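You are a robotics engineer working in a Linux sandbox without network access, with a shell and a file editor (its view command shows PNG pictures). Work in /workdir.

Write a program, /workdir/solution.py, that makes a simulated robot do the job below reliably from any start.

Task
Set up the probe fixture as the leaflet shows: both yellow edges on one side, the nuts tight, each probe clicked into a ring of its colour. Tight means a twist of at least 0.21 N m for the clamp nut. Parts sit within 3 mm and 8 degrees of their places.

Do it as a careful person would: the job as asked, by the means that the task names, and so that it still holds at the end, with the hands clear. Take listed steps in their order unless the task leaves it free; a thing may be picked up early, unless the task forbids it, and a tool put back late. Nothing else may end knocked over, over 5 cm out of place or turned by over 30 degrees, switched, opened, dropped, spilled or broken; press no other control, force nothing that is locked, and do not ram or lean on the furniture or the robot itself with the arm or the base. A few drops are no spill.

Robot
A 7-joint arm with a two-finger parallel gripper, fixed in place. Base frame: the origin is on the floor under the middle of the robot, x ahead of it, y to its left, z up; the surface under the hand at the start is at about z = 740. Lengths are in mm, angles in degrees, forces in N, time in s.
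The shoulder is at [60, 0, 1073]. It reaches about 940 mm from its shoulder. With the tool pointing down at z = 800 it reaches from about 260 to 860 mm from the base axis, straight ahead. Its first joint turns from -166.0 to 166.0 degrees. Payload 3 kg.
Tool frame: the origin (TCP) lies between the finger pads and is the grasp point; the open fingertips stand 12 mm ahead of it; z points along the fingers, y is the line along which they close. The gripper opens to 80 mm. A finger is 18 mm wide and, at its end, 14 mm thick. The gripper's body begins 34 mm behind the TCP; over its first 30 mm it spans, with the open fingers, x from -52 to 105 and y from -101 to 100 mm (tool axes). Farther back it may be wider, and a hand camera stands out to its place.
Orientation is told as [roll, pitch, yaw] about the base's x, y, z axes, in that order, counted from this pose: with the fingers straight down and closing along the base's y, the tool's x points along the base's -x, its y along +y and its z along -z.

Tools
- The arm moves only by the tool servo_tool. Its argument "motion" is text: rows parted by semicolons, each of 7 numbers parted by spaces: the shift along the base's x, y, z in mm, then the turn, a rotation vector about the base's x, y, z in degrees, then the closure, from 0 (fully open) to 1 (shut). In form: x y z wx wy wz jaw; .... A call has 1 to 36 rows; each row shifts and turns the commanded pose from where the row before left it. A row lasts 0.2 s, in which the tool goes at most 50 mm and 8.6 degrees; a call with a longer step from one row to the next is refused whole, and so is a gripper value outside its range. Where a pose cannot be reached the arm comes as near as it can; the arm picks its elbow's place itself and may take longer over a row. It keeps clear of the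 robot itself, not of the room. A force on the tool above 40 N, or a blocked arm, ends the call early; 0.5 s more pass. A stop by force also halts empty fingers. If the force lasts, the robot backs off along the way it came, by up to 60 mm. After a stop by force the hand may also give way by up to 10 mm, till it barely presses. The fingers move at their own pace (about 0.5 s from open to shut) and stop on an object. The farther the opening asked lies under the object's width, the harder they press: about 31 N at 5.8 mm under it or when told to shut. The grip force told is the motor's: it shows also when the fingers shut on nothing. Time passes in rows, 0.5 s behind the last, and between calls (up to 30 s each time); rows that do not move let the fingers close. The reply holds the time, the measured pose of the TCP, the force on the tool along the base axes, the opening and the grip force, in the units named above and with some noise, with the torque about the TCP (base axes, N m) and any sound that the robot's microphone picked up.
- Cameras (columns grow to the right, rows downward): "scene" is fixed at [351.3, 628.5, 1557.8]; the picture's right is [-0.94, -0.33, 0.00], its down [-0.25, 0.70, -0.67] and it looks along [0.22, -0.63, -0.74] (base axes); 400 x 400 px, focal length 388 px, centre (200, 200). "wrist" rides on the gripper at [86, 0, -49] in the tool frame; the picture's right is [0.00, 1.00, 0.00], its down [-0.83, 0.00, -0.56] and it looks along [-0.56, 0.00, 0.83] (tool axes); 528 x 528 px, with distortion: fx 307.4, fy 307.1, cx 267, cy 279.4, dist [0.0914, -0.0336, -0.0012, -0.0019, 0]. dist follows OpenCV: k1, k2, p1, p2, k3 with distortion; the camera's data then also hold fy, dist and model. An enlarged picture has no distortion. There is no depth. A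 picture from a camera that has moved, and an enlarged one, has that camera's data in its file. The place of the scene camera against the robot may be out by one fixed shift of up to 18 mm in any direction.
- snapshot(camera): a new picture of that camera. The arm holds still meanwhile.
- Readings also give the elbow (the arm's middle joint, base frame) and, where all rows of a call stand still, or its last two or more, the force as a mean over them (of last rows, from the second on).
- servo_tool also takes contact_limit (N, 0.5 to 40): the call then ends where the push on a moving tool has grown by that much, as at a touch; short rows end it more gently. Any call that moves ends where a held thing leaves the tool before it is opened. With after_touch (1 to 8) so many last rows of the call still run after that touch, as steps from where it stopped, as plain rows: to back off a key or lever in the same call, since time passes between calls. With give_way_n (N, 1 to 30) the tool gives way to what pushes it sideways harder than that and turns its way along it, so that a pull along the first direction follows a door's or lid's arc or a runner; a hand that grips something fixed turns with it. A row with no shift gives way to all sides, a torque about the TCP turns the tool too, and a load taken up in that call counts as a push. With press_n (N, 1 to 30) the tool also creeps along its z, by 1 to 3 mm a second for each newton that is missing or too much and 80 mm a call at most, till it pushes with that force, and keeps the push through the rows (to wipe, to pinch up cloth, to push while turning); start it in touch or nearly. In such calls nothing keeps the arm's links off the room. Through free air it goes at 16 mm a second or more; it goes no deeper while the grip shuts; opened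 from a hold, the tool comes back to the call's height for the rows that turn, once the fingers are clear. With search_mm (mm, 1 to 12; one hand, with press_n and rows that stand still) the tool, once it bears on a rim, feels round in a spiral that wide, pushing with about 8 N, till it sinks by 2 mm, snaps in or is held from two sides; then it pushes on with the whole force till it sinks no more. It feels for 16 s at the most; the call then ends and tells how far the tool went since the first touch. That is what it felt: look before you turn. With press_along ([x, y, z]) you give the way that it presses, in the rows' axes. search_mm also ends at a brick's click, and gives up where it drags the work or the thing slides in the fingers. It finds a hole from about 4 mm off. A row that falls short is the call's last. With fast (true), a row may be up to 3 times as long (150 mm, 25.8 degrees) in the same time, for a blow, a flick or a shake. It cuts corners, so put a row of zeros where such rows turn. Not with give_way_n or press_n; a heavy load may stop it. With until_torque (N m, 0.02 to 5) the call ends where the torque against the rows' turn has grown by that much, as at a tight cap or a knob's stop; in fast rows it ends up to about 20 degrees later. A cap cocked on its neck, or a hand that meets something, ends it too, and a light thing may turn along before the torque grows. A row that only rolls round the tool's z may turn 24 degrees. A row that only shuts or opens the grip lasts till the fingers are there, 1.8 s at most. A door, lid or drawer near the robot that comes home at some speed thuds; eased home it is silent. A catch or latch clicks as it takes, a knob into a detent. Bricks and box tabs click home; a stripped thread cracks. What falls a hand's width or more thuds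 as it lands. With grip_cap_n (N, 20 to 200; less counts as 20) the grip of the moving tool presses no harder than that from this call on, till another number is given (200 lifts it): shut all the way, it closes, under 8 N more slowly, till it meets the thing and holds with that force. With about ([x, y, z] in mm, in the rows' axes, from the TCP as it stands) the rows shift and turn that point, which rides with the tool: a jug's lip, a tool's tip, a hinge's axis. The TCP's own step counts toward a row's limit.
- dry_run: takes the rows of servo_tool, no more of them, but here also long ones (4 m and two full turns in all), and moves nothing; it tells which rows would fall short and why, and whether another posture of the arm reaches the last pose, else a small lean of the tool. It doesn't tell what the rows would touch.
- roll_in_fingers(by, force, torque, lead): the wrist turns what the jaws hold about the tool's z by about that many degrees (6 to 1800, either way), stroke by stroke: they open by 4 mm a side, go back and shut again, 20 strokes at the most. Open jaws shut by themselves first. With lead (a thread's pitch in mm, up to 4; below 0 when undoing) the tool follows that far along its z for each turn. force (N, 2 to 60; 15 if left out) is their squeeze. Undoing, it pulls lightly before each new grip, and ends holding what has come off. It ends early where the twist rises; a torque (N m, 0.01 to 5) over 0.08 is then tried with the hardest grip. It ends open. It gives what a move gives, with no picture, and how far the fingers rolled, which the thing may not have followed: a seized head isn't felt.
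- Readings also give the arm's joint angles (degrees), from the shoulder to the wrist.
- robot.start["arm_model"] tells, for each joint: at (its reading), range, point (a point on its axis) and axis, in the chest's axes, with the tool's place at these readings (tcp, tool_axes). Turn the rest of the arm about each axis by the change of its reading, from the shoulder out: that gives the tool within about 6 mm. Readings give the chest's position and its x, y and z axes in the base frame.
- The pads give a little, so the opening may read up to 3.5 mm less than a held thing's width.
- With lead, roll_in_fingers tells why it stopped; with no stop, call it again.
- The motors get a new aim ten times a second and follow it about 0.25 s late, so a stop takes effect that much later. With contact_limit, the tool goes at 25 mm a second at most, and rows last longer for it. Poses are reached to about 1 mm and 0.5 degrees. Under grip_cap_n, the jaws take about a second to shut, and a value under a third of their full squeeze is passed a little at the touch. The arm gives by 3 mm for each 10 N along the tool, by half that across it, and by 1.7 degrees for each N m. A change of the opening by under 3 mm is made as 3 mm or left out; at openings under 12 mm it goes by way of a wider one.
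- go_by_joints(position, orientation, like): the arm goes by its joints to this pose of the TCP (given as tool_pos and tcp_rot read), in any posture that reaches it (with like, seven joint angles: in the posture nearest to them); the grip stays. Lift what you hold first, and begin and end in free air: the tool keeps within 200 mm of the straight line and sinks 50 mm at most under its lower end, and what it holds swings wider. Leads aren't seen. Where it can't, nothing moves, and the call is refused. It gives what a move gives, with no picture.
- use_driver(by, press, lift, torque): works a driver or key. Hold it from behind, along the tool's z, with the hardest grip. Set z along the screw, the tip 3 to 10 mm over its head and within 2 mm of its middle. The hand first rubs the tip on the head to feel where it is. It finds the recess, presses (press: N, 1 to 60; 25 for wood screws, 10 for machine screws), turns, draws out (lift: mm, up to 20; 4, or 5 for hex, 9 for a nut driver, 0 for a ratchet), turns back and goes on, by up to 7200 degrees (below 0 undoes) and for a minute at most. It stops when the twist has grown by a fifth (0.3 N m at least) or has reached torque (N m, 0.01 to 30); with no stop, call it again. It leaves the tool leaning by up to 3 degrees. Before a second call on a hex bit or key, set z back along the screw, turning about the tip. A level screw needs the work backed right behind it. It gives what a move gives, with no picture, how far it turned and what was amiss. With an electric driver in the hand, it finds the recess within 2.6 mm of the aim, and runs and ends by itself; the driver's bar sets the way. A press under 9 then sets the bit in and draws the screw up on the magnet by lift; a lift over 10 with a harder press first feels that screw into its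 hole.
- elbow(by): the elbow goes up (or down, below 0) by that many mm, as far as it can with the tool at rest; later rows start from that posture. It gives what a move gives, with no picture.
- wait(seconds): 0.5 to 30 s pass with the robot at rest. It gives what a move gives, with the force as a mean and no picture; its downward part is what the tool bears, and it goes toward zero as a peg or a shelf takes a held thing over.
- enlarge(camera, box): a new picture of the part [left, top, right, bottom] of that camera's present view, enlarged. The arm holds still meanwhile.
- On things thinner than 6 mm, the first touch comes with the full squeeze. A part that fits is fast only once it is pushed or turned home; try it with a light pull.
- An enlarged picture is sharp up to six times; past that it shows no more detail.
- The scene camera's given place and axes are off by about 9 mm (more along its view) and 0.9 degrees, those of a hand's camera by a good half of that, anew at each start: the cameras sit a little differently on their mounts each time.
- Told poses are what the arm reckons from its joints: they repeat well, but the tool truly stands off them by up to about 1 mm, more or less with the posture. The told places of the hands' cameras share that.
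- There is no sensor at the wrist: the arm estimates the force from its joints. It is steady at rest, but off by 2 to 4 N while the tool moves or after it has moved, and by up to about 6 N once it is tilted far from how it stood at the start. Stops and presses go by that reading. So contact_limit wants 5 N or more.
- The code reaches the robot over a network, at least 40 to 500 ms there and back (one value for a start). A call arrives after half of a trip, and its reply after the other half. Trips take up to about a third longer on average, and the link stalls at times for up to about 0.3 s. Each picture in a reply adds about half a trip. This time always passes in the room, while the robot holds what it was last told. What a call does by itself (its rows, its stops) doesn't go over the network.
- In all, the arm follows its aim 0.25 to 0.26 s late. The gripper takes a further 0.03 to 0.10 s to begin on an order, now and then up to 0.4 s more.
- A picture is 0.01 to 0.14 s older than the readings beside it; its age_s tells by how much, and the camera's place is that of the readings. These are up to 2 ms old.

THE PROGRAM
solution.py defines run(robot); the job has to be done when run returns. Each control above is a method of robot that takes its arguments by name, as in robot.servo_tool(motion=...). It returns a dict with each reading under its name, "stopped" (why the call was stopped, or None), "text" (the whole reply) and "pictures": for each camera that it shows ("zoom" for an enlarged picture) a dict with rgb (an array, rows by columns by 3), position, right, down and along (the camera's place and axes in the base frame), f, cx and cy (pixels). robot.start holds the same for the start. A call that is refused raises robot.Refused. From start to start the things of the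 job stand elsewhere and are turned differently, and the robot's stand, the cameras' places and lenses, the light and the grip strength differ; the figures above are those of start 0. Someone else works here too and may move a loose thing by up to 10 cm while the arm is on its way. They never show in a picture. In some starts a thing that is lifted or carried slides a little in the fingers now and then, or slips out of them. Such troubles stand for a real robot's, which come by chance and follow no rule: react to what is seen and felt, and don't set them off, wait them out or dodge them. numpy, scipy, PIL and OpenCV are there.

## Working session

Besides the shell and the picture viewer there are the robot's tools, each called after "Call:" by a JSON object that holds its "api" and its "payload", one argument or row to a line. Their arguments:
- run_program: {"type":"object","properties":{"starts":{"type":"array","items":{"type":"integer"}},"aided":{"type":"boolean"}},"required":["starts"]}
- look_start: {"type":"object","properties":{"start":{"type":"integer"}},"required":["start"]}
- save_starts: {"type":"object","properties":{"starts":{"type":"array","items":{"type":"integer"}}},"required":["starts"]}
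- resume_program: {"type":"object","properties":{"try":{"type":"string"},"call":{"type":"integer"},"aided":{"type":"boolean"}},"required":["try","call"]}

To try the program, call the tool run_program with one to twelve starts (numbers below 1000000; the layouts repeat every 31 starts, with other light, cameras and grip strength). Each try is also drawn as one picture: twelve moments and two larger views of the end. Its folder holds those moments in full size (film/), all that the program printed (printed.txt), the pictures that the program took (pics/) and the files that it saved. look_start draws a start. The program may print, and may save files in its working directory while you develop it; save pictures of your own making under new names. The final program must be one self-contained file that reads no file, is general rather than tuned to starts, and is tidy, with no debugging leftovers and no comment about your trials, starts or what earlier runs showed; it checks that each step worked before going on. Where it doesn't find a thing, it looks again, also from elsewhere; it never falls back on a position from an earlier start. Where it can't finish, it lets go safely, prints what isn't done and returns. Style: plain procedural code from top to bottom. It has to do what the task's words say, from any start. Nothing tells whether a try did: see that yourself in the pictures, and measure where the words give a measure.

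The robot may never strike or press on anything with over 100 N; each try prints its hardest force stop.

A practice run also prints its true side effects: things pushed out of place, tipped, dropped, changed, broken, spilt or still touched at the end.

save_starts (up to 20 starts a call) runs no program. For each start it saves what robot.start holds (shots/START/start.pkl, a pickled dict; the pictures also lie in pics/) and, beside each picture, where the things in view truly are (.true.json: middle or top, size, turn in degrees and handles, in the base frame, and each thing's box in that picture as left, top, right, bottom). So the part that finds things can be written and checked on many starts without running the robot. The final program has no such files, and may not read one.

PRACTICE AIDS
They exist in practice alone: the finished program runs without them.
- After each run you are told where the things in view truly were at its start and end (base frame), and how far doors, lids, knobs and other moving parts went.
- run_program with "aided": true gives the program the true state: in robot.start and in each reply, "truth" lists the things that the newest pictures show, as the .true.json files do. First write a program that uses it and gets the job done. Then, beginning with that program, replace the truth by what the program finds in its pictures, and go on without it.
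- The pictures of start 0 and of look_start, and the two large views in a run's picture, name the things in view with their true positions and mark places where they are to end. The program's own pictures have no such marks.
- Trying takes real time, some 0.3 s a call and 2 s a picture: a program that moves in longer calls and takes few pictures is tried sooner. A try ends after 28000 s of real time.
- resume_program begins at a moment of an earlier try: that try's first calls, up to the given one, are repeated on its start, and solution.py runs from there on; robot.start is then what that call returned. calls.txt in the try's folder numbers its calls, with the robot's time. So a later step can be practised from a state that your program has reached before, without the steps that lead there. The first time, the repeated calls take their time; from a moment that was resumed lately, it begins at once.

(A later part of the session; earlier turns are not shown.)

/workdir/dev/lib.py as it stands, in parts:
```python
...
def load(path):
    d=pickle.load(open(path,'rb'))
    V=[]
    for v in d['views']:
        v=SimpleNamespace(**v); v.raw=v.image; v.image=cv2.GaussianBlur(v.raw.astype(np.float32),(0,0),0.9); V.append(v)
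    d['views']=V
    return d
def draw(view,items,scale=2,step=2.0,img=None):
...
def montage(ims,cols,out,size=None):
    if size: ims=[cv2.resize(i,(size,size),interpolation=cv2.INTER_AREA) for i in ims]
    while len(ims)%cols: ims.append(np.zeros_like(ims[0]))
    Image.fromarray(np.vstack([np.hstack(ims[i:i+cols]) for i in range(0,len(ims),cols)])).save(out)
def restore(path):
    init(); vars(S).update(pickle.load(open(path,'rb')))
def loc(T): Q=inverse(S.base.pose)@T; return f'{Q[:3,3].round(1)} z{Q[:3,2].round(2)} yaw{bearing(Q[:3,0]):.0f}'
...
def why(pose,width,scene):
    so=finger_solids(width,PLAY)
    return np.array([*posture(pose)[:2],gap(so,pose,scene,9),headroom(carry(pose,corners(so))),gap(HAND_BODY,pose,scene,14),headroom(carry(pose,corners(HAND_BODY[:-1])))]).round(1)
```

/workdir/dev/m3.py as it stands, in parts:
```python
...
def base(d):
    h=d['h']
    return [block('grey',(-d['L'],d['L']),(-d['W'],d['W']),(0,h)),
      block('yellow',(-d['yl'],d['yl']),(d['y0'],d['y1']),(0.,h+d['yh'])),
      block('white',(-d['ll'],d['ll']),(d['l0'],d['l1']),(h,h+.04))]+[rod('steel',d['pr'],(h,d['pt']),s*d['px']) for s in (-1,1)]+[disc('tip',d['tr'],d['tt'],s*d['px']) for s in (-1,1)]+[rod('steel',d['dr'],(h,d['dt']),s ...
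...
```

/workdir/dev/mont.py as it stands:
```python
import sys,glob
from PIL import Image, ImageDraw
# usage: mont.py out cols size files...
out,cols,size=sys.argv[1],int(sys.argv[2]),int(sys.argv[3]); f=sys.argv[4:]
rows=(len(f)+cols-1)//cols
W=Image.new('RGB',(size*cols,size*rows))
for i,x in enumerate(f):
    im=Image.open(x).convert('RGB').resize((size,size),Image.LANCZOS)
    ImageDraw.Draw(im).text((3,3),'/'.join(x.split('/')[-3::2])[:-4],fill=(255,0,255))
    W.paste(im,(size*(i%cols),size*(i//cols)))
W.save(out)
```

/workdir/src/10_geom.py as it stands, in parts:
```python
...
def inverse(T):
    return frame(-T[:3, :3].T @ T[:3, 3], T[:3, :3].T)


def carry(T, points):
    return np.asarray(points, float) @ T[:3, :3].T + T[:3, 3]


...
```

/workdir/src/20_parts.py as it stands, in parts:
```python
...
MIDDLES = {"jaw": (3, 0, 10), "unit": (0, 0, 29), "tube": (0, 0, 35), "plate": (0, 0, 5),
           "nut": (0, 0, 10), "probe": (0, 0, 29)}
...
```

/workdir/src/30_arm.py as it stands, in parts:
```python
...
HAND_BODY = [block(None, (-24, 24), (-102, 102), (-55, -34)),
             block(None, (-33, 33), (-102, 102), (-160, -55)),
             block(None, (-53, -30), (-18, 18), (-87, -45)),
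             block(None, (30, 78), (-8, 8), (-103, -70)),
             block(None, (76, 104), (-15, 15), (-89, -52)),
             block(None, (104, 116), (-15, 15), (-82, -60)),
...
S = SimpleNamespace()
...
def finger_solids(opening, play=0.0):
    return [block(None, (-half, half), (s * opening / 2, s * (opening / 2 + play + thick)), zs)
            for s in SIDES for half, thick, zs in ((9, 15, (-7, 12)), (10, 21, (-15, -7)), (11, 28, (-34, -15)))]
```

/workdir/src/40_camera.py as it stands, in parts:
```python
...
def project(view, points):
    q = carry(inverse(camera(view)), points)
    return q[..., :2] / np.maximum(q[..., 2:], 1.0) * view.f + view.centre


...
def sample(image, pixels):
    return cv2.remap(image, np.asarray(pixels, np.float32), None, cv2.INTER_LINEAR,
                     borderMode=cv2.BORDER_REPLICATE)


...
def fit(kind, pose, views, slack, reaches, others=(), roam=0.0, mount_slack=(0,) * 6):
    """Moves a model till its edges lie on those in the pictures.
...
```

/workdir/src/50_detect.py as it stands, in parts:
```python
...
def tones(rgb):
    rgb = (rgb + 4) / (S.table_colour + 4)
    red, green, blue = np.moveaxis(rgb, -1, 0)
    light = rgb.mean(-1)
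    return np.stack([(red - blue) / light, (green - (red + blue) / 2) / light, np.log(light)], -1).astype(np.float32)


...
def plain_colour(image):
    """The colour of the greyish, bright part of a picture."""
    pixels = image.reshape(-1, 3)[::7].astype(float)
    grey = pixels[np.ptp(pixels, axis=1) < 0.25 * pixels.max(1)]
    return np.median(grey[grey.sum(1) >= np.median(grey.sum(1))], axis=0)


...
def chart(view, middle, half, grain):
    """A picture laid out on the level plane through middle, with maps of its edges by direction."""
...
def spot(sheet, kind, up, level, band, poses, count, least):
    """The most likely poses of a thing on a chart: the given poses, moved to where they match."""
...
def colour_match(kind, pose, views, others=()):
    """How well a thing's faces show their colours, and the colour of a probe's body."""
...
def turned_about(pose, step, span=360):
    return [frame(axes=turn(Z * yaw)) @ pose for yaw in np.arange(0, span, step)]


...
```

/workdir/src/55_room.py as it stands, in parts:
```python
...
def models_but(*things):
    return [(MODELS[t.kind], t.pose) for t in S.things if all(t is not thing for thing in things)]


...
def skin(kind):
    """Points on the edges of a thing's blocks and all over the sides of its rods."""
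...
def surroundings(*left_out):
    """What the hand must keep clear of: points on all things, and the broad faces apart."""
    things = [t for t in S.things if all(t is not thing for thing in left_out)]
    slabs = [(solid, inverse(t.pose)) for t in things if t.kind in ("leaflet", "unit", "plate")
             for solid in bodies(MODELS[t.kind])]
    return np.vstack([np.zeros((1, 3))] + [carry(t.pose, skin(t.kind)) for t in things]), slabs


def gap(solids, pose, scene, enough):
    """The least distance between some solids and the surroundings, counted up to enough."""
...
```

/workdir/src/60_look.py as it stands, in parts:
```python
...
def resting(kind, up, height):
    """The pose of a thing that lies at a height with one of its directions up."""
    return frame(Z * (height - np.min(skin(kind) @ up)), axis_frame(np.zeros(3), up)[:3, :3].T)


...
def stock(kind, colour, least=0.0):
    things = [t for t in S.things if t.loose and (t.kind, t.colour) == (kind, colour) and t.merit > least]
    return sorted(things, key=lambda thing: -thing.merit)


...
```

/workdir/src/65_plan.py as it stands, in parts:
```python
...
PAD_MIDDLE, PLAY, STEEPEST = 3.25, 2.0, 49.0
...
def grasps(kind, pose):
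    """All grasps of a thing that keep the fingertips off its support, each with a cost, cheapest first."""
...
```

```bash
cd /workdir; echo === 0; grep -v "servo_tool\|settle" runs/021_start0/log.txt | cut -c1-200 | tail -28; echo === 6;  cut -c1-200 runs/021_start6/log.txt | tail -52
```

```text
=== 0
[190]  confirmed plate [-0.3  0.6 85.1] z[-0.  0.  1.] yaw-0.0 cpu 30 real 289 t 293.0
[190] == done plate
[196] examine nut None True 0.89 [214.5  50.7   7.9] z[-0.01  0.01  1.  ] yaw92.1
[196] pick nut cost 0.6 w 28 spare 5.0 hand [214.3  50.7  25.1] z[ 0.01 -0.01 -1.  ] yaw-45.2 ->  [-86.   -0.  111.2] z[-0. -0. -1.] yaw-45.2
[199]  fit pick nut 0.98 d [-0.12  0.28  0.06] w [ 0.  -0.1  0.1]
[203]  picked w 25.6 F [1.1, 0.0, -0.1] 31.5
[206]  fit measure_grip nut 0.97 d [ 0.08 -0.02 -0.72] w [-0.  -0.6  0. ]
[206]  guide base [-0.02 -0.03 -0.01] 0.92
[209]  inserted, left 0.63
[210]    roll_in_fingers {'by': 900, 'force': 15, 'torque': 0.35, 'lead': 1.25} z 854.2 F [-0.8, 0.4, 0.9] w 40.7 mean force: [-0.9, 0.4, 0.95] | fingers rolled: 900.0 | strokes: 7
[212]    roll_in_fingers {'by': 900, 'force': 15, 'torque': 0.35, 'lead': 1.25} z 852.2 F [0.5, -0.6, 0.6] w 40.6 mean force: [0.54, -0.44, 0.59] | fingers rolled: 900.0 | strokes: 7
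[214]    roll_in_fingers {'by': 900, 'force': 15, 'torque': 0.35, 'lead': 1.25} z 851.3 F [-0.8, -0.2, 0.8] w 40.5 mean force: [-0.92, -0.12, 0.78] | fingers rolled: 555.0 | strokes: 6 | stopped: the 
[220]  fit confirm nut 0.95 d [-0.74  0.48 -3.69] w [-0.8 -0.5  0. ]
[220]  confirmed nut [-86.3   0.1  92.5] z[-0.01 -0.02  1.  ] yaw111.7 cpu 32 real 487 t 497.7
[220] == done nut
[226] examine nut None True 0.76 [183.9 114.2  13.3] z[-0.9  -0.43 -0.  ] yaw-64.7
[226] TROUBLE in fetch the hand cannot get at the nut hand [163.3  96.7 166.8] z[ 0.1   0.1  -0.99] yaw43.1 [-26.7, 31.9, 12.7, 101.2, -16.3, 41.8, -138.0]
[232] examine nut None True 0.71 [184.3 114.2  13.7] z[-0.91 -0.42 -0.03] yaw-80.8
[232] TROUBLE in fetch the hand cannot get at the nut hand [169.8 128.9 161. ] z[ 0.03 -0.13 -0.99] yaw-76.8 [-9.8, 45.0, -7.1, 75.6, 1.4, 66.6, -29.2]
[238] examine nut None True 0.77 [183.9 114.1  13.4] z[-0.9  -0.43 -0.  ] yaw-65.0
[238] TROUBLE in fetch the hand cannot get at the nut hand [161.6  96.2 159.8] z[ 0.1   0.1  -0.99] yaw43.6 [-26.5, 32.3, 12.5, 101.8, -16.3, 40.5, -138.3]
[244] examine nut None True 0.73 [184.2 114.3  13.7] z[-0.91 -0.42 -0.02] yaw-80.3
[244] TROUBLE in fetch the hand cannot get at the nut hand [170.3 129.3 161.2] z[ 0.03 -0.13 -0.99] yaw-76.6 [-9.6, 45.0, -7.3, 75.8, 1.6, 66.3, -29.2]
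[250] examine nut None True 0.75 [184.1 114.   13.3] z[-0.9  -0.43 -0.  ] yaw-64.1
[250] TROUBLE in fetch the hand cannot get at the nut hand [161.8  97.1 160.9] z[ 0.11  0.1  -0.99] yaw43.3 [-27.3, 32.6, 13.6, 101.2, -17.6, 41.3, -136.8]
[256] examine nut None True 0.71 [184.  114.1  13.4] z[-0.91 -0.42 -0.03] yaw5.3
[256] TROUBLE in fetch the hand cannot get at the nut hand [169.8 129.1 161.2] z[ 0.04 -0.14 -0.99] yaw-76.8 [-8.5, 45.2, -8.7, 75.6, 2.1, 66.5, -29.2]
[257] END
=== 6
[356]  fit measure_grip probe 0.65 d [ 1.03 -0.05  0.41] w [0.3 1.  0. ]
[356]  fit measure_grip probe 0.74 d [ 0.12 -0.06 -0.48] w [ 0.3  3.  -0. ]
[356]  guide plate [-1.33  0.88 -0.15] 0.97
[358]  settle [ 0.17 -0.09  0.  ] [-0.19  0.17  0.04]
[359]    servo_tool {'contact_limit': 8} z 870.8 F [0.1, 1.1, 7.3] w 11.2 
[360]    servo_tool {'press_n': 8, 'search_mm': 3, 'press_along': [0, 0, -1]} z 856.4 F [-0.8, -1.7, 1.9] w 11.2 mean force: [-0.16, -0.59, 6.58] | the tool went since the first touch: [3.1, 1.2, -14.
[360]  inserted, left -9.66
[361]    servo_tool {'contact_limit': 24.0} z 851.6 F [5.7, 2.1, 11.2] w 11.2 heard: snap
[367]  fit confirm probe 0.73 d [-0.26  0.39 -0.82] w [-0.  -0.1 -0. ]
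[367] TROUBLE in confirm the probe does not sit in its place hand [-28.6   5.4 233.3] z[-0.07  0.13 -0.99] yaw-64.1 [106.5, -20.8, -110.4, 125.8, -22.8, 41.7, -15.7]
[373] examine probe grey True 0.63 [-34.1  17.2  73.7] z[ 0.   -0.01  1.  ] yaw120.3
[378]  settle [-0.2   0.73 -0.43] [0.1  0.31 0.25]
[379]    servo_tool {'contact_limit': 8} z 873.9 F [0.9, -2.3, 1.9] w 0.0 
[380]    servo_tool {'contact_limit': 24.0} z 872.2 F [-3.1, -1.6, 22.5] w 0.0 
[384]  fit confirm probe 0.81 d [-0.01  1.49 -2.65] w [-0.3 -0.3 -0. ]
[384] TROUBLE in confirm the probe does not sit in its place hand [-33.2   4.7 237.6] z[ 0.01  0.13 -0.99] yaw-94.4 [106.9, -19.2, -109.6, 126.2, -26.9, 42.4, 18.9]
[390] examine probe grey True 0.65 [-34.   16.5  71.6] z[ 0.   -0.01  1.  ] yaw-0.3
[390] pick probe cost 0.6 w 12 spare 3.8 hand [-34.   16.3 110.9] z[-0.    0.01 -1.  ] yaw-90.0 ->  [-32.3  17.6 115.4] z[-0.  0. -1.] yaw45.0
[393]  fit pick probe 0.74 d [ 2.88 -0.17  0.03] w [-0.  0. -0.]
[395]  settle [-0.15  0.26  0.65] [-0.13  0.02 -0.2 ]
[396]    servo_tool {'contact_limit': 8} z 850.4 F [0.2, -0.5, 1.7] w 19.0 
[398]    servo_tool {} z 880.3 F [-0.4, -0.3, -0.3] w 11.2 heard: pop
[398]  picked w 11.2 F [-0.4, -0.3, -0.3] 25.9
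[401]  fit measure_grip probe 0.71 d [-0.07 -0.06 -0.75] w [ 0.3  0.8 -0. ]
[401]  guide plate [-0.27  0.58 -0.01] 0.95
[405]  settle [ 0.21 -0.22  0.34] [ 0.09 -0.15 -0.08]
[406]    servo_tool {'contact_limit': 8} z 869.5 F [-0.8, -1.8, 6.8] w 11.2 
[407]    servo_tool {'press_n': 8, 'search_mm': 3, 'press_along': [0, 0, -1]} z 855.7 F [1.6, -1.9, 2.7] w 11.2 mean force: [-0.66, -1.27, 7.05] | the tool went since the first touch: [-3.0, 3.1, -13.
[407]  inserted, left -8.27
[408]    servo_tool {'contact_limit': 24.0} z 855.0 F [-0.6, -1.3, 3.9] w 11.2 stopped in row 6: the force on the tool changed by as much as was asked; the commanded pose now lies on the row's line, a
[416]  settle [-0.32  0.24  0.48] [-0.15 -0.08 -0.19]
[417]    servo_tool {'contact_limit': 8} z 877.8 F [0.3, -2.1, 1.2] w 0.0 
[418]    servo_tool {'contact_limit': 24.0} z 872.3 F [-4.2, -0.1, 22.8] w 0.0 heard: snap
[422]  fit confirm probe 0.79 d [-0.05  1.72 -3.13] w [-0.5 -0.3  0. ]
[422] TROUBLE in confirm the probe does not sit in its place hand [-33.2   4.5 238. ] z[ 0.01  0.13 -0.99] yaw-94.2 [108.8, -17.5, -111.7, 126.3, -24.5, 41.7, 17.0]
[428] examine probe grey True 0.67 [-33.8  16.3  71.4] z[-0.    0.01  1.  ] yaw-10.1
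[428] pick probe cost 0.63 w 12 spare 3.5 hand [-33.9  16.5 110.7] z[ 0.   -0.01 -1.  ] yaw-75.0 ->  [-32.3  17.6 115.4] z[-0.  0. -1.] yaw45.0
[431]  fit pick probe 0.76 d [3.01 0.64 0.03] w [-0.  0.  0.]
[434]  settle [-0.17  0.1   0.11] [0.08 0.12 0.1 ]
[435]    servo_tool {'contact_limit': 8} z 849.7 F [-1.1, -0.4, 1.3] w 18.0 
[437]    servo_tool {} z 879.7 F [1.1, -0.3, -0.5] w 11.2 heard: pop
[437]  picked w 11.2 F [1.1, -0.3, -0.5] 26.4
[440]  fit measure_grip probe 0.72 d [-0.17  0.01 -0.7 ] w [-0.1  0.2 -0. ]
[440]  guide plate [-0.25  0.8  -0.01] 0.96
[442]  settle [-0.21 -0.17  0.38] [ 0.23 -0.09  0.26]
[443]    servo_tool {'contact_limit': 8} z 869.0 F [-0.6, -1.4, 3.0] w 11.2 
[444]    servo_tool {'press_n': 8, 'search_mm': 3, 'press_along': [0, 0, -1]} z 854.9 F [-0.4, -0.8, 2.4] w 11.2 mean force: [-1.44, -1.05, 5.99] | the tool went since the first touch: [-2.3, 2.9, -14
[444]  inserted, left -9.42
[445]    servo_tool {'contact_limit': 24.0} z 849.9 F [-11.7, 1.3, 14.9] w 11.2 heard: snap
[451]  fit confirm probe 0.82 d [0.13 0.24 1.06] w [-0.   0.2 -0. ]
[451] TROUBLE in confirm the probe does not sit in its place hand [-26.4  26.8 233.4] z[-0.08 -0.12 -0.99] yaw55.6 [110.6, -48.4, -102.4, 106.9, -44.0, 74.1, -122.2]
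[452] END
```

```bash
cd /workdir; sed -n 300,312p runs/021_start6/calls.txt | cut -c1-200; grep -v "settle" runs/021_start6/log.txt | cut -c1-180 | awk -F'[][]' '$2>=270 && $2<=356' ; python dev/mont.py m.png 3 500 runs/021_start6/o35[0-9]_*.jpg runs/021_start6/o367* runs/021_start6/o384* runs/021_start6/o390* runs/021_start6/o393*; ls runs/021_start6/o3[5-9]*
```

```text
300 879.8 s dry_run
301 883.8 s servo_tool
302 883.9 s enlarge
303 885.5 s dry_run
304 891.9 s servo_tool
305 892.0 s enlarge
306 893.0 s servo_tool
307 893.8 s servo_tool
308 894.6 s servo_tool
309 897.0 s servo_tool
310 898.0 s servo_tool
311 899.3 s servo_tool
312 899.5 s dry_run
[274]  fit confirm nut 0.91 d [-0.76  0.65 -1.23] w [-0.4 -0.3 -0. ]
[274]  confirmed nut [85.2 -0.1 92.9] z[-0.01 -0.01  1.  ] yaw109.1 cpu 42 real 801 t 825.8
[274] == done nut
[280] examine probe grey True 0.85 [367.1  57.6  13.5] z[-1.   -0.09  0.01] yaw36.5
[280] pick probe cost 5.37 w 12 spare 3.0 hand [320.5  53.6  22.9] z[ 0.25  0.02 -0.97] yaw4.9 ->  [  55.5 -143.9   15. ] z[-0.22  0.13 -0.97] yaw150.0
[283]  fit pick probe 0.94 d [-0.12  0.2   0.01] w [-0. -0.  0.]
[287]    servo_tool {'contact_limit': 8} z 763.6 F [-0.1, -0.2, 1.3] w 17.3 
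[289]  picked w 10.5 F [-0.8, -0.1, -0.2] 26.1
[293]  fit measure_grip probe 0.93 d [-0.42 -0.13 -0.01] w [ 0.2  0.2 -0.2]
[294]    servo_tool {'contact_limit': 8} z 754.9 F [1.1, -1.1, 0.1] w 10.5 
[302] examine probe grey True 0.83 [  15.  -120.6    5.5] z[ 0.86 -0.5   0.01] yaw53.8
[302] pick probe cost 3.21 w 12 spare 9 hand [  48.  -139.8   15.9] z[-0.61  0.35 -0.71] yaw149.8 ->  [-29.6  27.4 114.5] z[-0.18 -0.68 -0.71] yaw75.1
[305]  fit pick probe 0.83 d [-0.47 -0.28  0.01] w [ 0.  -0.   0.3]
[309]    servo_tool {'contact_limit': 8} z 755.3 F [1.0, -0.9, 1.3] w 24.5 
[311]  picked w 10.9 F [-0.6, -2.1, -0.2] 25.6
[315]  fit measure_grip probe 0.9 d [ 0.72  0.   -1.41] w [-0.1  0.4  0. ]
[315]  guide plate [ 0.14 -0.11 -0.17] 0.5
[318]    servo_tool {'contact_limit': 8} z 867.4 F [-0.3, -0.9, 2.8] w 10.9 
[319]    servo_tool {'contact_limit': 8} z 865.1 F [-3.0, 2.5, 8.1] w 10.9 
[319]  inserted, left 0.3
[320]    servo_tool {'contact_limit': 24.0} z 853.0 F [-0.3, 0.3, 3.4] w 10.9 heard: snap | stopped in row 10: the force on the tool changed by as much as was asked; the commanded 
[326]  fit confirm probe 0.75 d [-0.06 -0.05 -0.81] w [ 0.4 -0.1 -0. ]
[326] TROUBLE in confirm the probe does not sit in its place hand [-27.7  24.2 255. ] z[-0.19 -0.28 -0.94] yaw55.9 [118.1, -43.6, -110.8, 97.5, -27.5, 83.1, -131.4]
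[332] examine probe grey True 0.72 [-32.9  17.7  73.8] z[-0.01 -0.03  1.  ] yaw-104.7
[335]    servo_tool {'contact_limit': 8} z 875.3 F [0.4, -0.5, 0.9] w 0.0 
[336]    servo_tool {'contact_limit': 24.0} z 872.5 F [-2.8, -1.2, 18.1] w 0.0 
[340]  fit confirm probe 0.82 d [-0.01  1.68 -2.63] w [-0.5 -0.3  0. ]
[340] TROUBLE in confirm the probe does not sit in its place hand [-33.2   4.  238. ] z[ 0.01  0.14 -0.99] yaw-94.2 [117.6, -12.2, -121.2, 127.3, -16.1, 39.4, 11.2]
[346] examine probe grey True 0.66 [-33.2  24.3  72.2] z[-0.03 -0.19  0.98] yaw-10.0
[346] pick probe cost 0.76 w 12 spare 3.1 hand [-34.1  17.2 110.8] z[ 0.01  0.06 -1.  ] yaw-97.5 ->  [-32.5  17.9 115.3] z[ 0.07 -0.11 -0.99] yaw-60.0
[349]  fit pick probe 0.72 d [ 3.17 -0.79  0.04] w [-0.   0.  -0.2]
[351]    servo_tool {'contact_limit': 8} z 851.9 F [-0.6, -0.3, 1.4] w 18.0 
[353]    servo_tool {} z 882.1 F [-0.2, -0.4, 0.1] w 11.2 heard: pop
[353]  picked w 11.2 F [-0.2, -0.4, 0.1] 26.6
[356]  fit measure_grip probe 0.63 d [ 1.11 -0.05  0.26] w [0.3 1.5 0. ]
[356]  fit measure_grip probe 0.65 d [ 1.03 -0.05  0.41] w [0.3 1.  0. ]
[356]  fit measure_grip probe 0.74 d [ 0.12 -0.06 -0.48] w [ 0.3  3.  -0. ]
[356]  guide plate [-1.33  0.88 -0.15] 0.97
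runs/021_start6/o356_insert.jpg
runs/021_start6/o356_measure_grip.jpg
runs/021_start6/o367_confirm.jpg
runs/021_start6/o370_examine.jpg
runs/021_start6/o373_examine.jpg
runs/021_start6/o384_confirm.jpg
runs/021_start6/o387_examine.jpg
runs/021_start6/o390_examine.jpg
runs/021_start6/o393_pick.jpg
```

View /workdir/m.png

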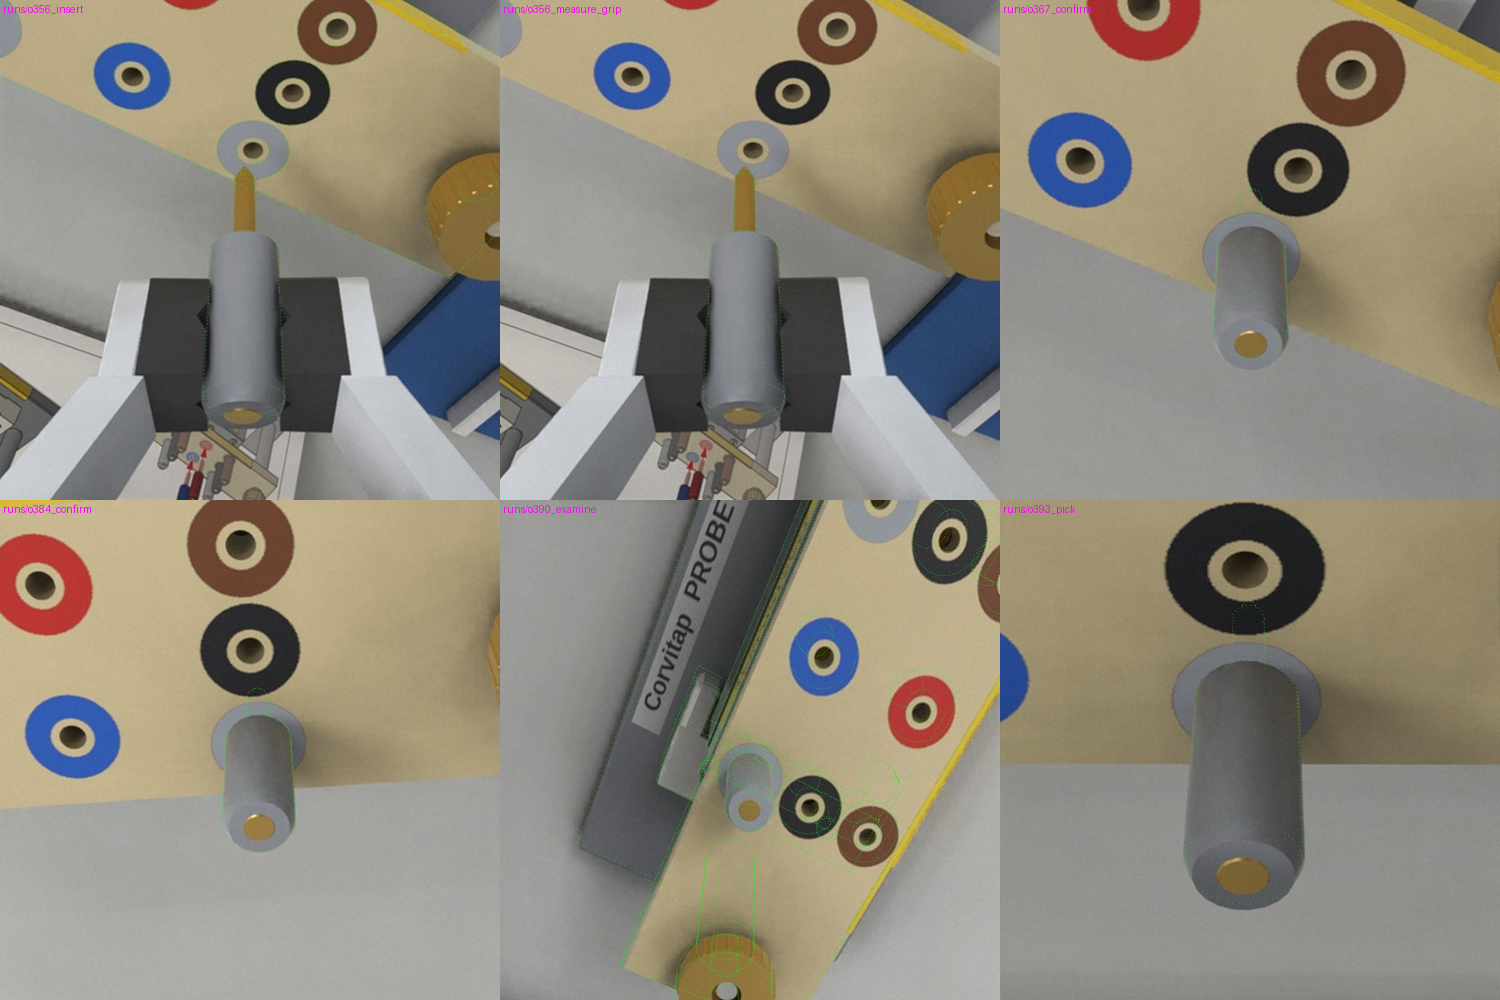

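```bash
cd /workdir; cat > dev/t10.py <<'EOF'
exec(open('/workdir/dev/lib.py').read())
restore('runs/021_start1/end.pkl'); B=S.base.pose
th=stock('jaw',None)[0]; print(loc(th.pose))
for t in S.things: print(t.kind,t.colour,round(t.merit,2),loc(t.pose))
sc=surroundings(th)
G=grasps('jaw',th.pose); print(len(G))
own=(skin('jaw'),[])
for c,at,src,w in G[:400:25]:
    on=inverse(src)@at
    print(round(c,2),w,loc(at),why(at,w,sc),round(gap(HAND_BODY + finger_solids(w + 2 * PLAY), on, own, 2),1))
EOF
python dev/t10.py; cat dev/refine.py; ls runs/021_start1/*.jpg | tail -5; python dev/mont.py m.png 2 600 runs/021_start1/o085* runs/021_start4/o071*
```

```text
[-292.5 -106.9    7.5] z[ 0.   -0.17  0.99] yaw-152
base None 1.0 [0. 0. 0.] z[0. 0. 1.] yaw-0
leaflet None 1.0 [-47.5 219.    5.7] z[ 0.   -0.87  0.5 ] yaw-0
probe board None 1.0 [310.3  40.8   0. ] z[0. 0. 1.] yaw-0
nut None 0.81 [327.2 176.9   6.1] z[ 0.02 -0.08  1.  ] yaw91
nut None 0.77 [218.7 119.1   7. ] z[ 0.06 -0.02  1.  ] yaw90
probe black 0.75 [419.  170.1  14.9] z[-0.56 -0.83 -0.09] yaw-117
nest board None 1.0 [-310.4   38.3    0. ] z[0. 0. 1.] yaw0
tube None 0.65 [-422.6   74.7    4.8] z[-0. -0.  1.] yaw90
plate None 0.64 [-310.8  133.5   21.1] z[ 0.01 -0.01  1.  ] yaw0
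unit None 0.74 [-179.2   -5.     3.6] z[0.1  0.02 1.  ] yaw176
probe grey 0.76 [286.1 -69.8  15.6] z[-0.98 -0.2  -0.01] yaw-165
probe black 0.75 [248.6   7.4  12.9] z[ 0.42 -0.91 -0.03] yaw-63
probe brown 0.75 [381.1 -22.2  10.3] z[-0.99  0.09  0.06] yaw-50
probe blue 0.72 [424.8  24.3  12.4] z[-0.56  0.83  0.02] yaw-31
probe brown 0.72 [330.2 -98.   11.5] z[ 0.23  0.97 -0.01] yaw6
probe grey 0.69 [368.4  44.9  12.1] z[-0.47 -0.88  0.05] yaw61
probe grey 0.5 [344.1 -87.2  10. ] z[-0.99 -0.02  0.14] yaw1
probe grey 0.43 [326.8 -87.4  12.5] z[ 1.   -0.01  0.02] yaw178
jaw None 0.77 [-55.3   0.3  14.1] z[ 0.01 -0.01  1.  ] yaw0
jaw None 0.3 [-292.5 -106.9    7.5] z[ 0.   -0.17  0.99] yaw-152
tube None 0.43 [-325.1  -94.3   15.3] z[ 0.54 -0.84 -0.05] yaw-61
416
0.35 20 [-292.7 -109.    21.6] z[ 0.06  0.06 -1.  ] yaw-62 [  0.  -13.   -4.9   2.6  13.2  46.8] 2
0.52 20 [-296.7 -101.7   22.8] z[ 0.12 -0.06 -0.99] yaw118 [  0.  173.   -5.5   1.1   4.2  45.8] 2
0.63 20 [-289.2 -115.9   24.2] z[ 0.18 -0.17 -0.97] yaw117 [  0.  173.   -6.9   4.6  11.5  40.9] 2
0.69 73.6 [-295.1 -110.8   21.8] z[-0.    0.17 -0.99] yaw-152 [  0.2 -64.   -4.1   1.   14.   37.7] 1.7
0.75 20 [-299.6  -97.1   27.8] z[-0.    0.17 -0.99] yaw-61 [  0.  -25.   -7.3   7.2   9.9  49.5] 2
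0.79 73.6 [-294.3 -111.    25.2] z[-0.23  0.04 -0.97] yaw31 [  0.  140.   -4.1   3.7  12.8  38.4] 1.8
0.85 73.6 [-300.9 -114.6   24.7] z[-0.12  0.11 -0.99] yaw-151 [  0.  -61.   -4.4   4.2  14.   41.5] 1.8
0.91 20 [-300.4  -94.9   24.2] z[ 0.24 -0.28 -0.93] yaw116 [  0.  176.   -6.4   1.    4.1  25.9] -2.0
0.98 20 [-288.  -117.3   19.9] z[-0.19  0.49 -0.85] yaw-59 [  1.4 110.   -4.8   2.9  14.    9.1] 2
1.03 20 [-293.5 -107.9   24.9] z[ 0.34 -0.49 -0.8 ] yaw115 [  0.  176.   -7.6   2.7   2.1  -4.3] 2
1.11 20 [-291.7 -111.4   24.8] z[-0.24  0.58 -0.78] yaw122 [   inf -106.    -7.     4.    13.9   25.2] 2
1.17 73.6 [-307.3 -117.3   23.4] z[ 0.22  0.29 -0.93] yaw-154 [  0.5 -85.   -4.3   1.   14.   31.5] 1.3
1.28 73.6 [-305.1 -116.1   23.7] z[-0.44 -0.09 -0.89] yaw-147 [  0.  -25.   -4.6   1.   14.   28.4] 1.2
1.35 73.6 [-307.6 -118.1   23.9] z[ 0.33  0.34 -0.88] yaw24 [ 0.  23.  -4.   1.  14.  27.4] 1.8
1.46 73.6 [-293.1 -109.5   24. ] z[-0.62 -0.21 -0.75] yaw36 [  0.  164.   -4.6   1.   -5.9 -10.8] 1.3
1.55 20 [-300.9  -93.9   24.6] z[ 0.38 -0.58 -0.72] yaw114 [  0.  176.   -7.4   1.    4.  -21.2] -3.6
# refine model dimensions: build(params)->solids ; instances=[(views,pose,slack6,others,D)]
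exec(open('/workdir/dev/lib.py').read())
def owner(solids,points):
    # index of the solid on whose edge each point lies
    best=np.full(len(points),1e9); idx=np.zeros(len(points),int)
    for i,s in enumerate(solids):
        d=np.abs(distance_to(s,points))
        q=points-s.middle
        if s.round: e=np.abs(np.hypot(q[:,0],q[:,1])-s.half[0])
        else: e=np.sort(np.abs(np.abs(q)-s.half),1)[:,1]
        d=d+e
        idx[d<best-1e-6]=i; best=np.minimum(best,d)
    return idx
def refine(kind,build,p0,instances,reaches=(1.5,1.2,1,0.8,0.7,0.7),pslack=1.5,verbose=True):
    names=list(p0); p=np.array([p0[k] for k in names],float); P0=p.copy()
    mk=lambda p: build(SimpleNamespace(**dict(zip(names,p))))
    poses=[i[1].copy() for i in instances]; moved=np.zeros((len(instances),6))
    n=len(p); m=len(instances)
    for reach in reaches:
        solids=mk(p); MODELS[kind]=solids
        mid=np.array([s.middle for s in solids]); half=np.array([s.half for s in solids])
        dm=[];dh=[]
        for k in range(n):
            s2=mk(p+1e-3*np.eye(n)[k]); dm.append((np.array([s.middle for s in s2])-mid)/1e-3); dh.append((np.array([s.half for s in s2])-half)/1e-3)
        dm=np.array(dm);dh=np.array(dh)
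        R=[];J=[];W=[]
        for j,(views,_,slack,others,D) in enumerate(instances):
            S.mount_error=D; pose=poses[j]
            for v in views:
                pts,nor,clear=match_edges(v,solids,pose,reach,others,0)
                if not len(pts): continue
                lens=camera(v); nor=nor@lens[:3,:3].T; world=carry(pose,pts)
                R.append(np.sum((world-lens[:3,3])*nor,1)); W.append(clear)
                o=owner(solids,pts); u=(pts-mid[o])/np.maximum(half[o],1e-6)
                dp=dm[:,o]+dh[:,o]*u   # n x N x 3
                Jp=np.einsum('knj,nj->nk',dp,nor@pose[:3,:3])
                Ji=np.zeros((len(pts),6*m)); c=carry(pose,solids[0].middle)
                Ji[:,6*j:6*j+6]=np.hstack([nor,np.radians(np.cross(world-c,nor))])*slack
                J.append(np.hstack([Jp*pslack,Ji]))
        r=np.concatenate(R);J=np.vstack(J);c=np.concatenate(W)
        x=np.zeros(J.shape[1]); prior=np.concatenate([(p-P0)/pslack,moved.ravel()])
        for it in range(4):
            w=c/(1+((r+J@x)/(0.15+reach/4))**2)
            H=J.T@(J*w[:,None])+np.eye(len(x)); x=-np.linalg.solve(H,J.T@(r*w)+prior)
        p+=x[:n]*pslack
        for j,inst in enumerate(instances):
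            st=x[n+6*j:n+6*j+6]; moved[j]+=st
            M=frame(solids[0].middle); poses[j]=nudged(poses[j]@M,st*inst[2])@inverse(M)
        res=r+J@x
        if verbose: print('met',np.mean(np.minimum(2*c,1)*np.exp(-(res/0.65)**4)).round(3),' '.join(f'{k}={v:.2f}' for k,v in zip(names,p)))
    MODELS[kind]=mk(p)
    print('sd',' '.join(f'{k}={v:.2f}' for k,v in zip(names,0.4*pslack*np.sqrt(np.diag(np.linalg.inv(H))[:n]))))
    return dict(zip(names,p)),poses
runs/021_start1/o106_examine.jpg
runs/021_start1/o109_examine.jpg
runs/021_start1/o112_examine.jpg
runs/021_start1/o115_examine.jpg
runs/021_start1/o118_examine.jpg
```

View /workdir/m.png

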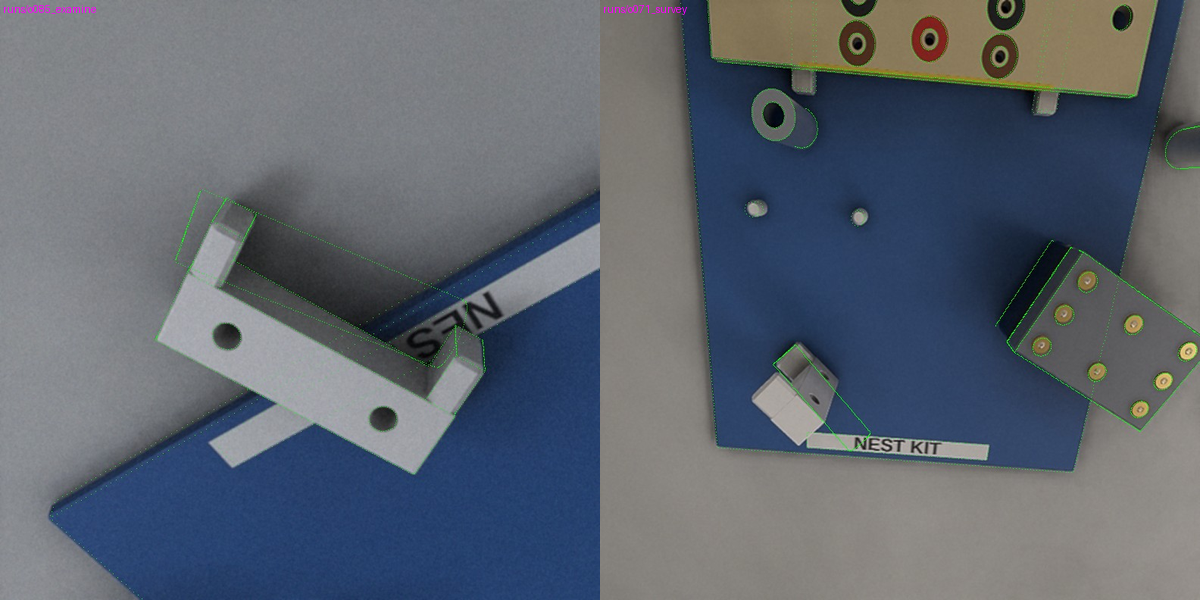

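```bash
cd /workdir; python dev/mont.py m.png 3 560 runs/021_start1/o0{18,21,24,27,30,33}_survey.jpg; grep survey runs/021_start1/log.txt | tail -2 | cut -c150-400
```

```text
rey:0.76 black:0.75 brown:0.75 blue:0.72 brown:0.72 grey:0.69 grey:0.50 grey:0.43 jaw:0.83 jaw:0.81 tube:0.43
76 black:0.75 brown:0.75 blue:0.72 brown:0.72 grey:0.69 grey:0.50 grey:0.43 jaw:0.83 jaw:0.81 tube:0.43
```

View /workdir/m.png

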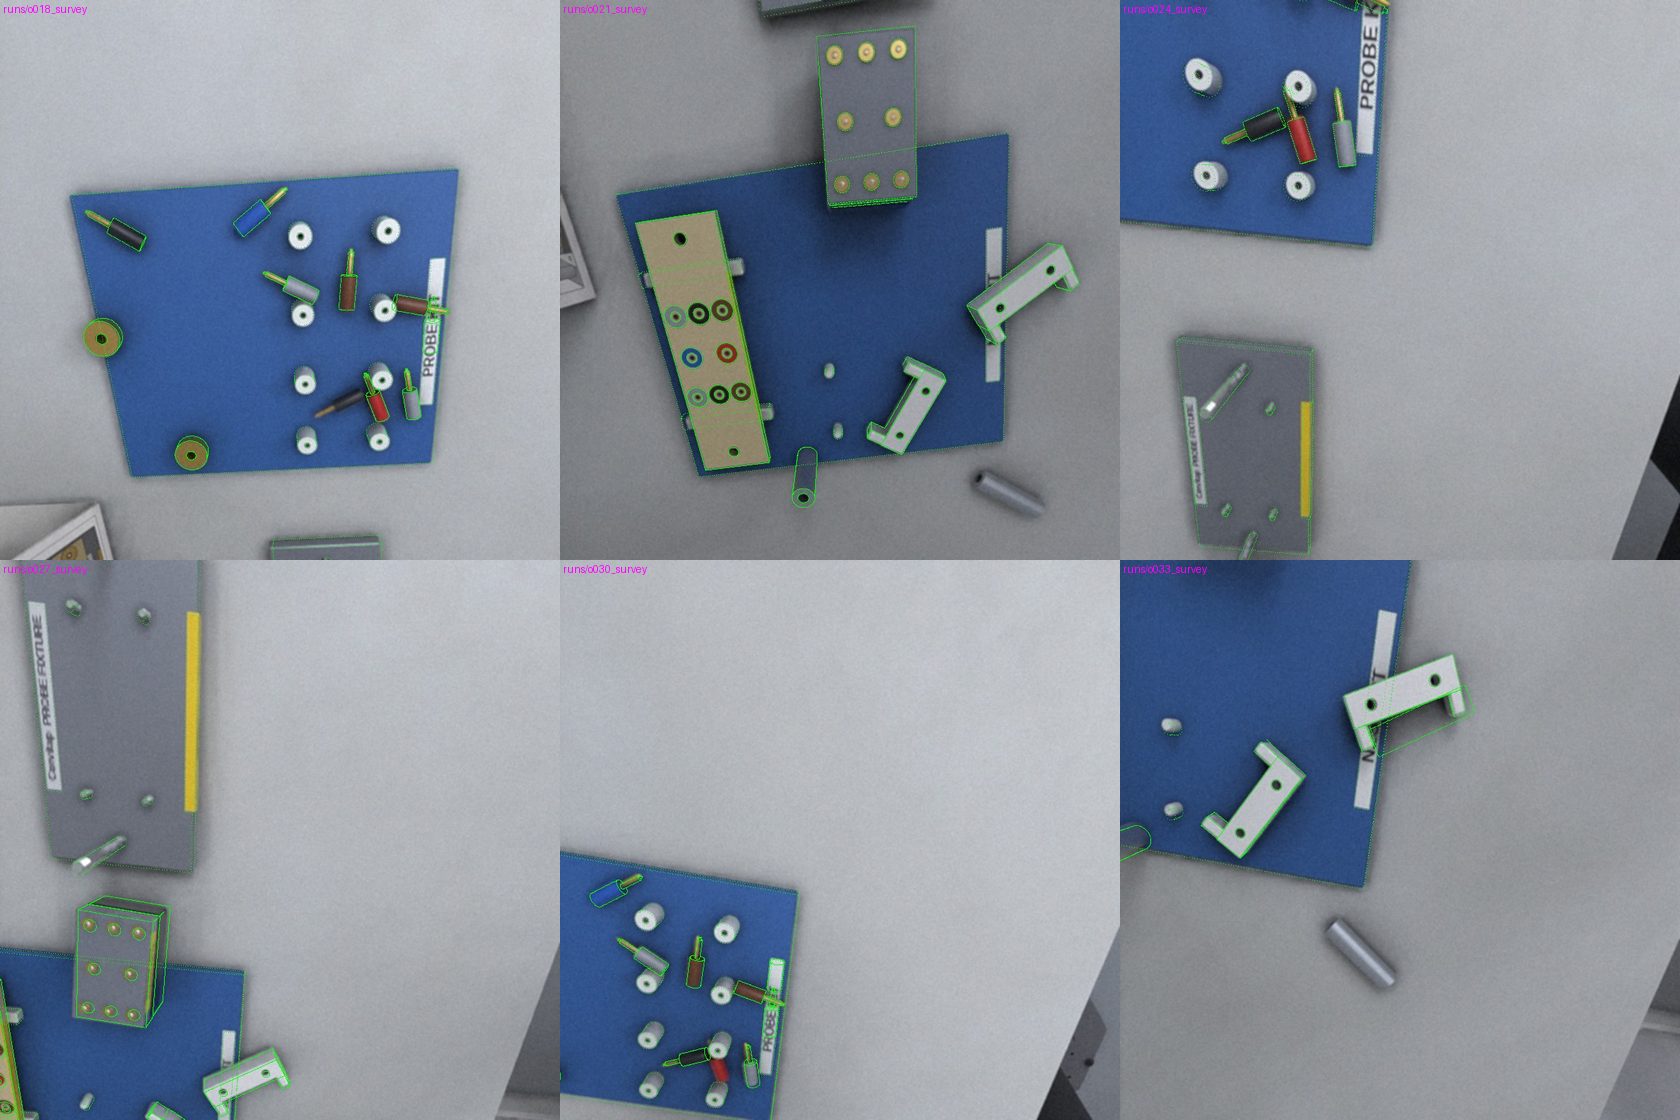

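```bash
cd /workdir; cat > dev/t11.py <<'EOF'
exec(open('/workdir/dev/lib.py').read())
restore('runs/021_start1/end.pkl'); B=S.base.pose
V={v.n:v for v in load('runs/021_start1/views.pkl')['views']}
S.things=[t for t in S.things if not t.loose and t.kind!='jaw']
ims=[]
for n,(x,y) in ((21,(-315,40)),(33,(-430,-140))):
    view=V[n]; S.table_colour=plain_colour(view.image)
    place=carry(B,(x,y,10)); sh=chart(view,place,250,2.0)
    poses=turned_about(resting('tube',X,S.table+6),8,180)
    items=[]
    for sc,pose in spot(sh,'tube',X,0,9,poses,8,0.1):
        p,s=fit('tube',pose,[view],[3,3,3,6,6,6],[2.5,2,1.5,1.2],models_but())
        print(n,round(sc,2),carry(pose,MIDDLES['tube']).round(),carry(p,MIDDLES['tube']).round(),round(s,2),colour_match('tube',p,[view]))
        items.append(('tube',p))
    c=project(view,np.array([514,411,748.])); 
    im=draw(view,items,4,0.5); c=(c*4).astype(int); ims.append(cv2.resize(im[max(c[1]-200,0):c[1]+200,c[0]-200:c[0]+200],(600,600)))
    print(tones(sample(view.image,project(view,np.array([514,411,748.])+np.outer(np.arange(-14,15,2),[.8,-.6,0]))[None])[0]).T)
montage(ims,2,'m.png')
EOF
python dev/t11.py
```

```text
21 0.6 [498. 233. 754.] [495. 231. 754.] 0.31 (0.45523498823235736, None)
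21 0.57 [634.  95. 754.] [635.  93. 753.] 0.49 (0.33077255481814893, None)
21 0.52 [615. 132. 754.] [616. 134. 754.] 0.39 (0.17887460982908718, None)
21 0.5 [512. 405. 754.] [513. 405. 753.] 0.44 (0.7418382132340015, None)
21 0.49 [593.  98. 754.] [592. 100. 754.] 0.44 (0.4863210329434558, None)
21 0.46 [603. 322. 754.] [603. 321. 754.] 0.5 (0.3649362640075498, None)
21 0.44 [508. 223. 754.] [510. 221. 757.] 0.89 (0.2908325313737315, None)
21 0.44 [530. 259. 754.] [530. 257. 754.] 0.39 (0.29280549478627427, None)
[[-0.08 -0.08 -0.08 -0.07 -0.07 -0.06 -0.07 -0.07 -0.07 -0.07 -0.06 -0.07 -0.07 -0.07 -0.07]
 [-0.01 -0.01 -0.02 -0.02 -0.02 -0.01 -0.01 -0.01 -0.01 -0.01 -0.01 -0.01 -0.01 -0.01 -0.02]
 [-0.04 -0.03 -0.04 -0.05 -0.03 -0.02 -0.02 -0.02 -0.03 -0.03 -0.02 -0.02 -0.01 -0.   -0.01]]
33 0.6 [511. 407. 754.] [512. 407. 755.] 0.55 (0.4859057539554906, None)
33 0.58 [497. 233. 754.] [497. 231. 753.] 0.47 (0.8568836759118108, None)
33 0.43 [598. 302. 754.] [598. 302. 754.] 0.51 (0.44579664020478144, None)
33 0.42 [608. 316. 754.] [607. 316. 754.] 0.46 (0.18845995884535394, None)
33 0.4 [517. 221. 754.] [519. 221. 753.] 0.45 (0.2865197693787971, None)
33 0.38 [531. 252. 754.] [530. 254. 754.] 0.44 (0.44645315732757934, None)
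33 0.37 [525. 244. 754.] [526. 243. 753.] 0.43 (0.42547046841679853, None)
33 0.36 [513. 266. 754.] [513. 267. 754.] 0.31 (0.7040169810902388, None)
[[-0.07 -0.07 -0.07 -0.06 -0.06 -0.07 -0.07 -0.07 -0.07 -0.07 -0.07 -0.08 -0.08 -0.07 -0.07]
 [-0.01 -0.01 -0.01 -0.01 -0.01 -0.02 -0.01 -0.01 -0.02 -0.02 -0.02 -0.01 -0.01 -0.02 -0.02]
 [ 0.05  0.05  0.04  0.04  0.03  0.03  0.01 -0.    0.02  0.02  0.01  0.01  0.01 -0.01 -0.01]]
```

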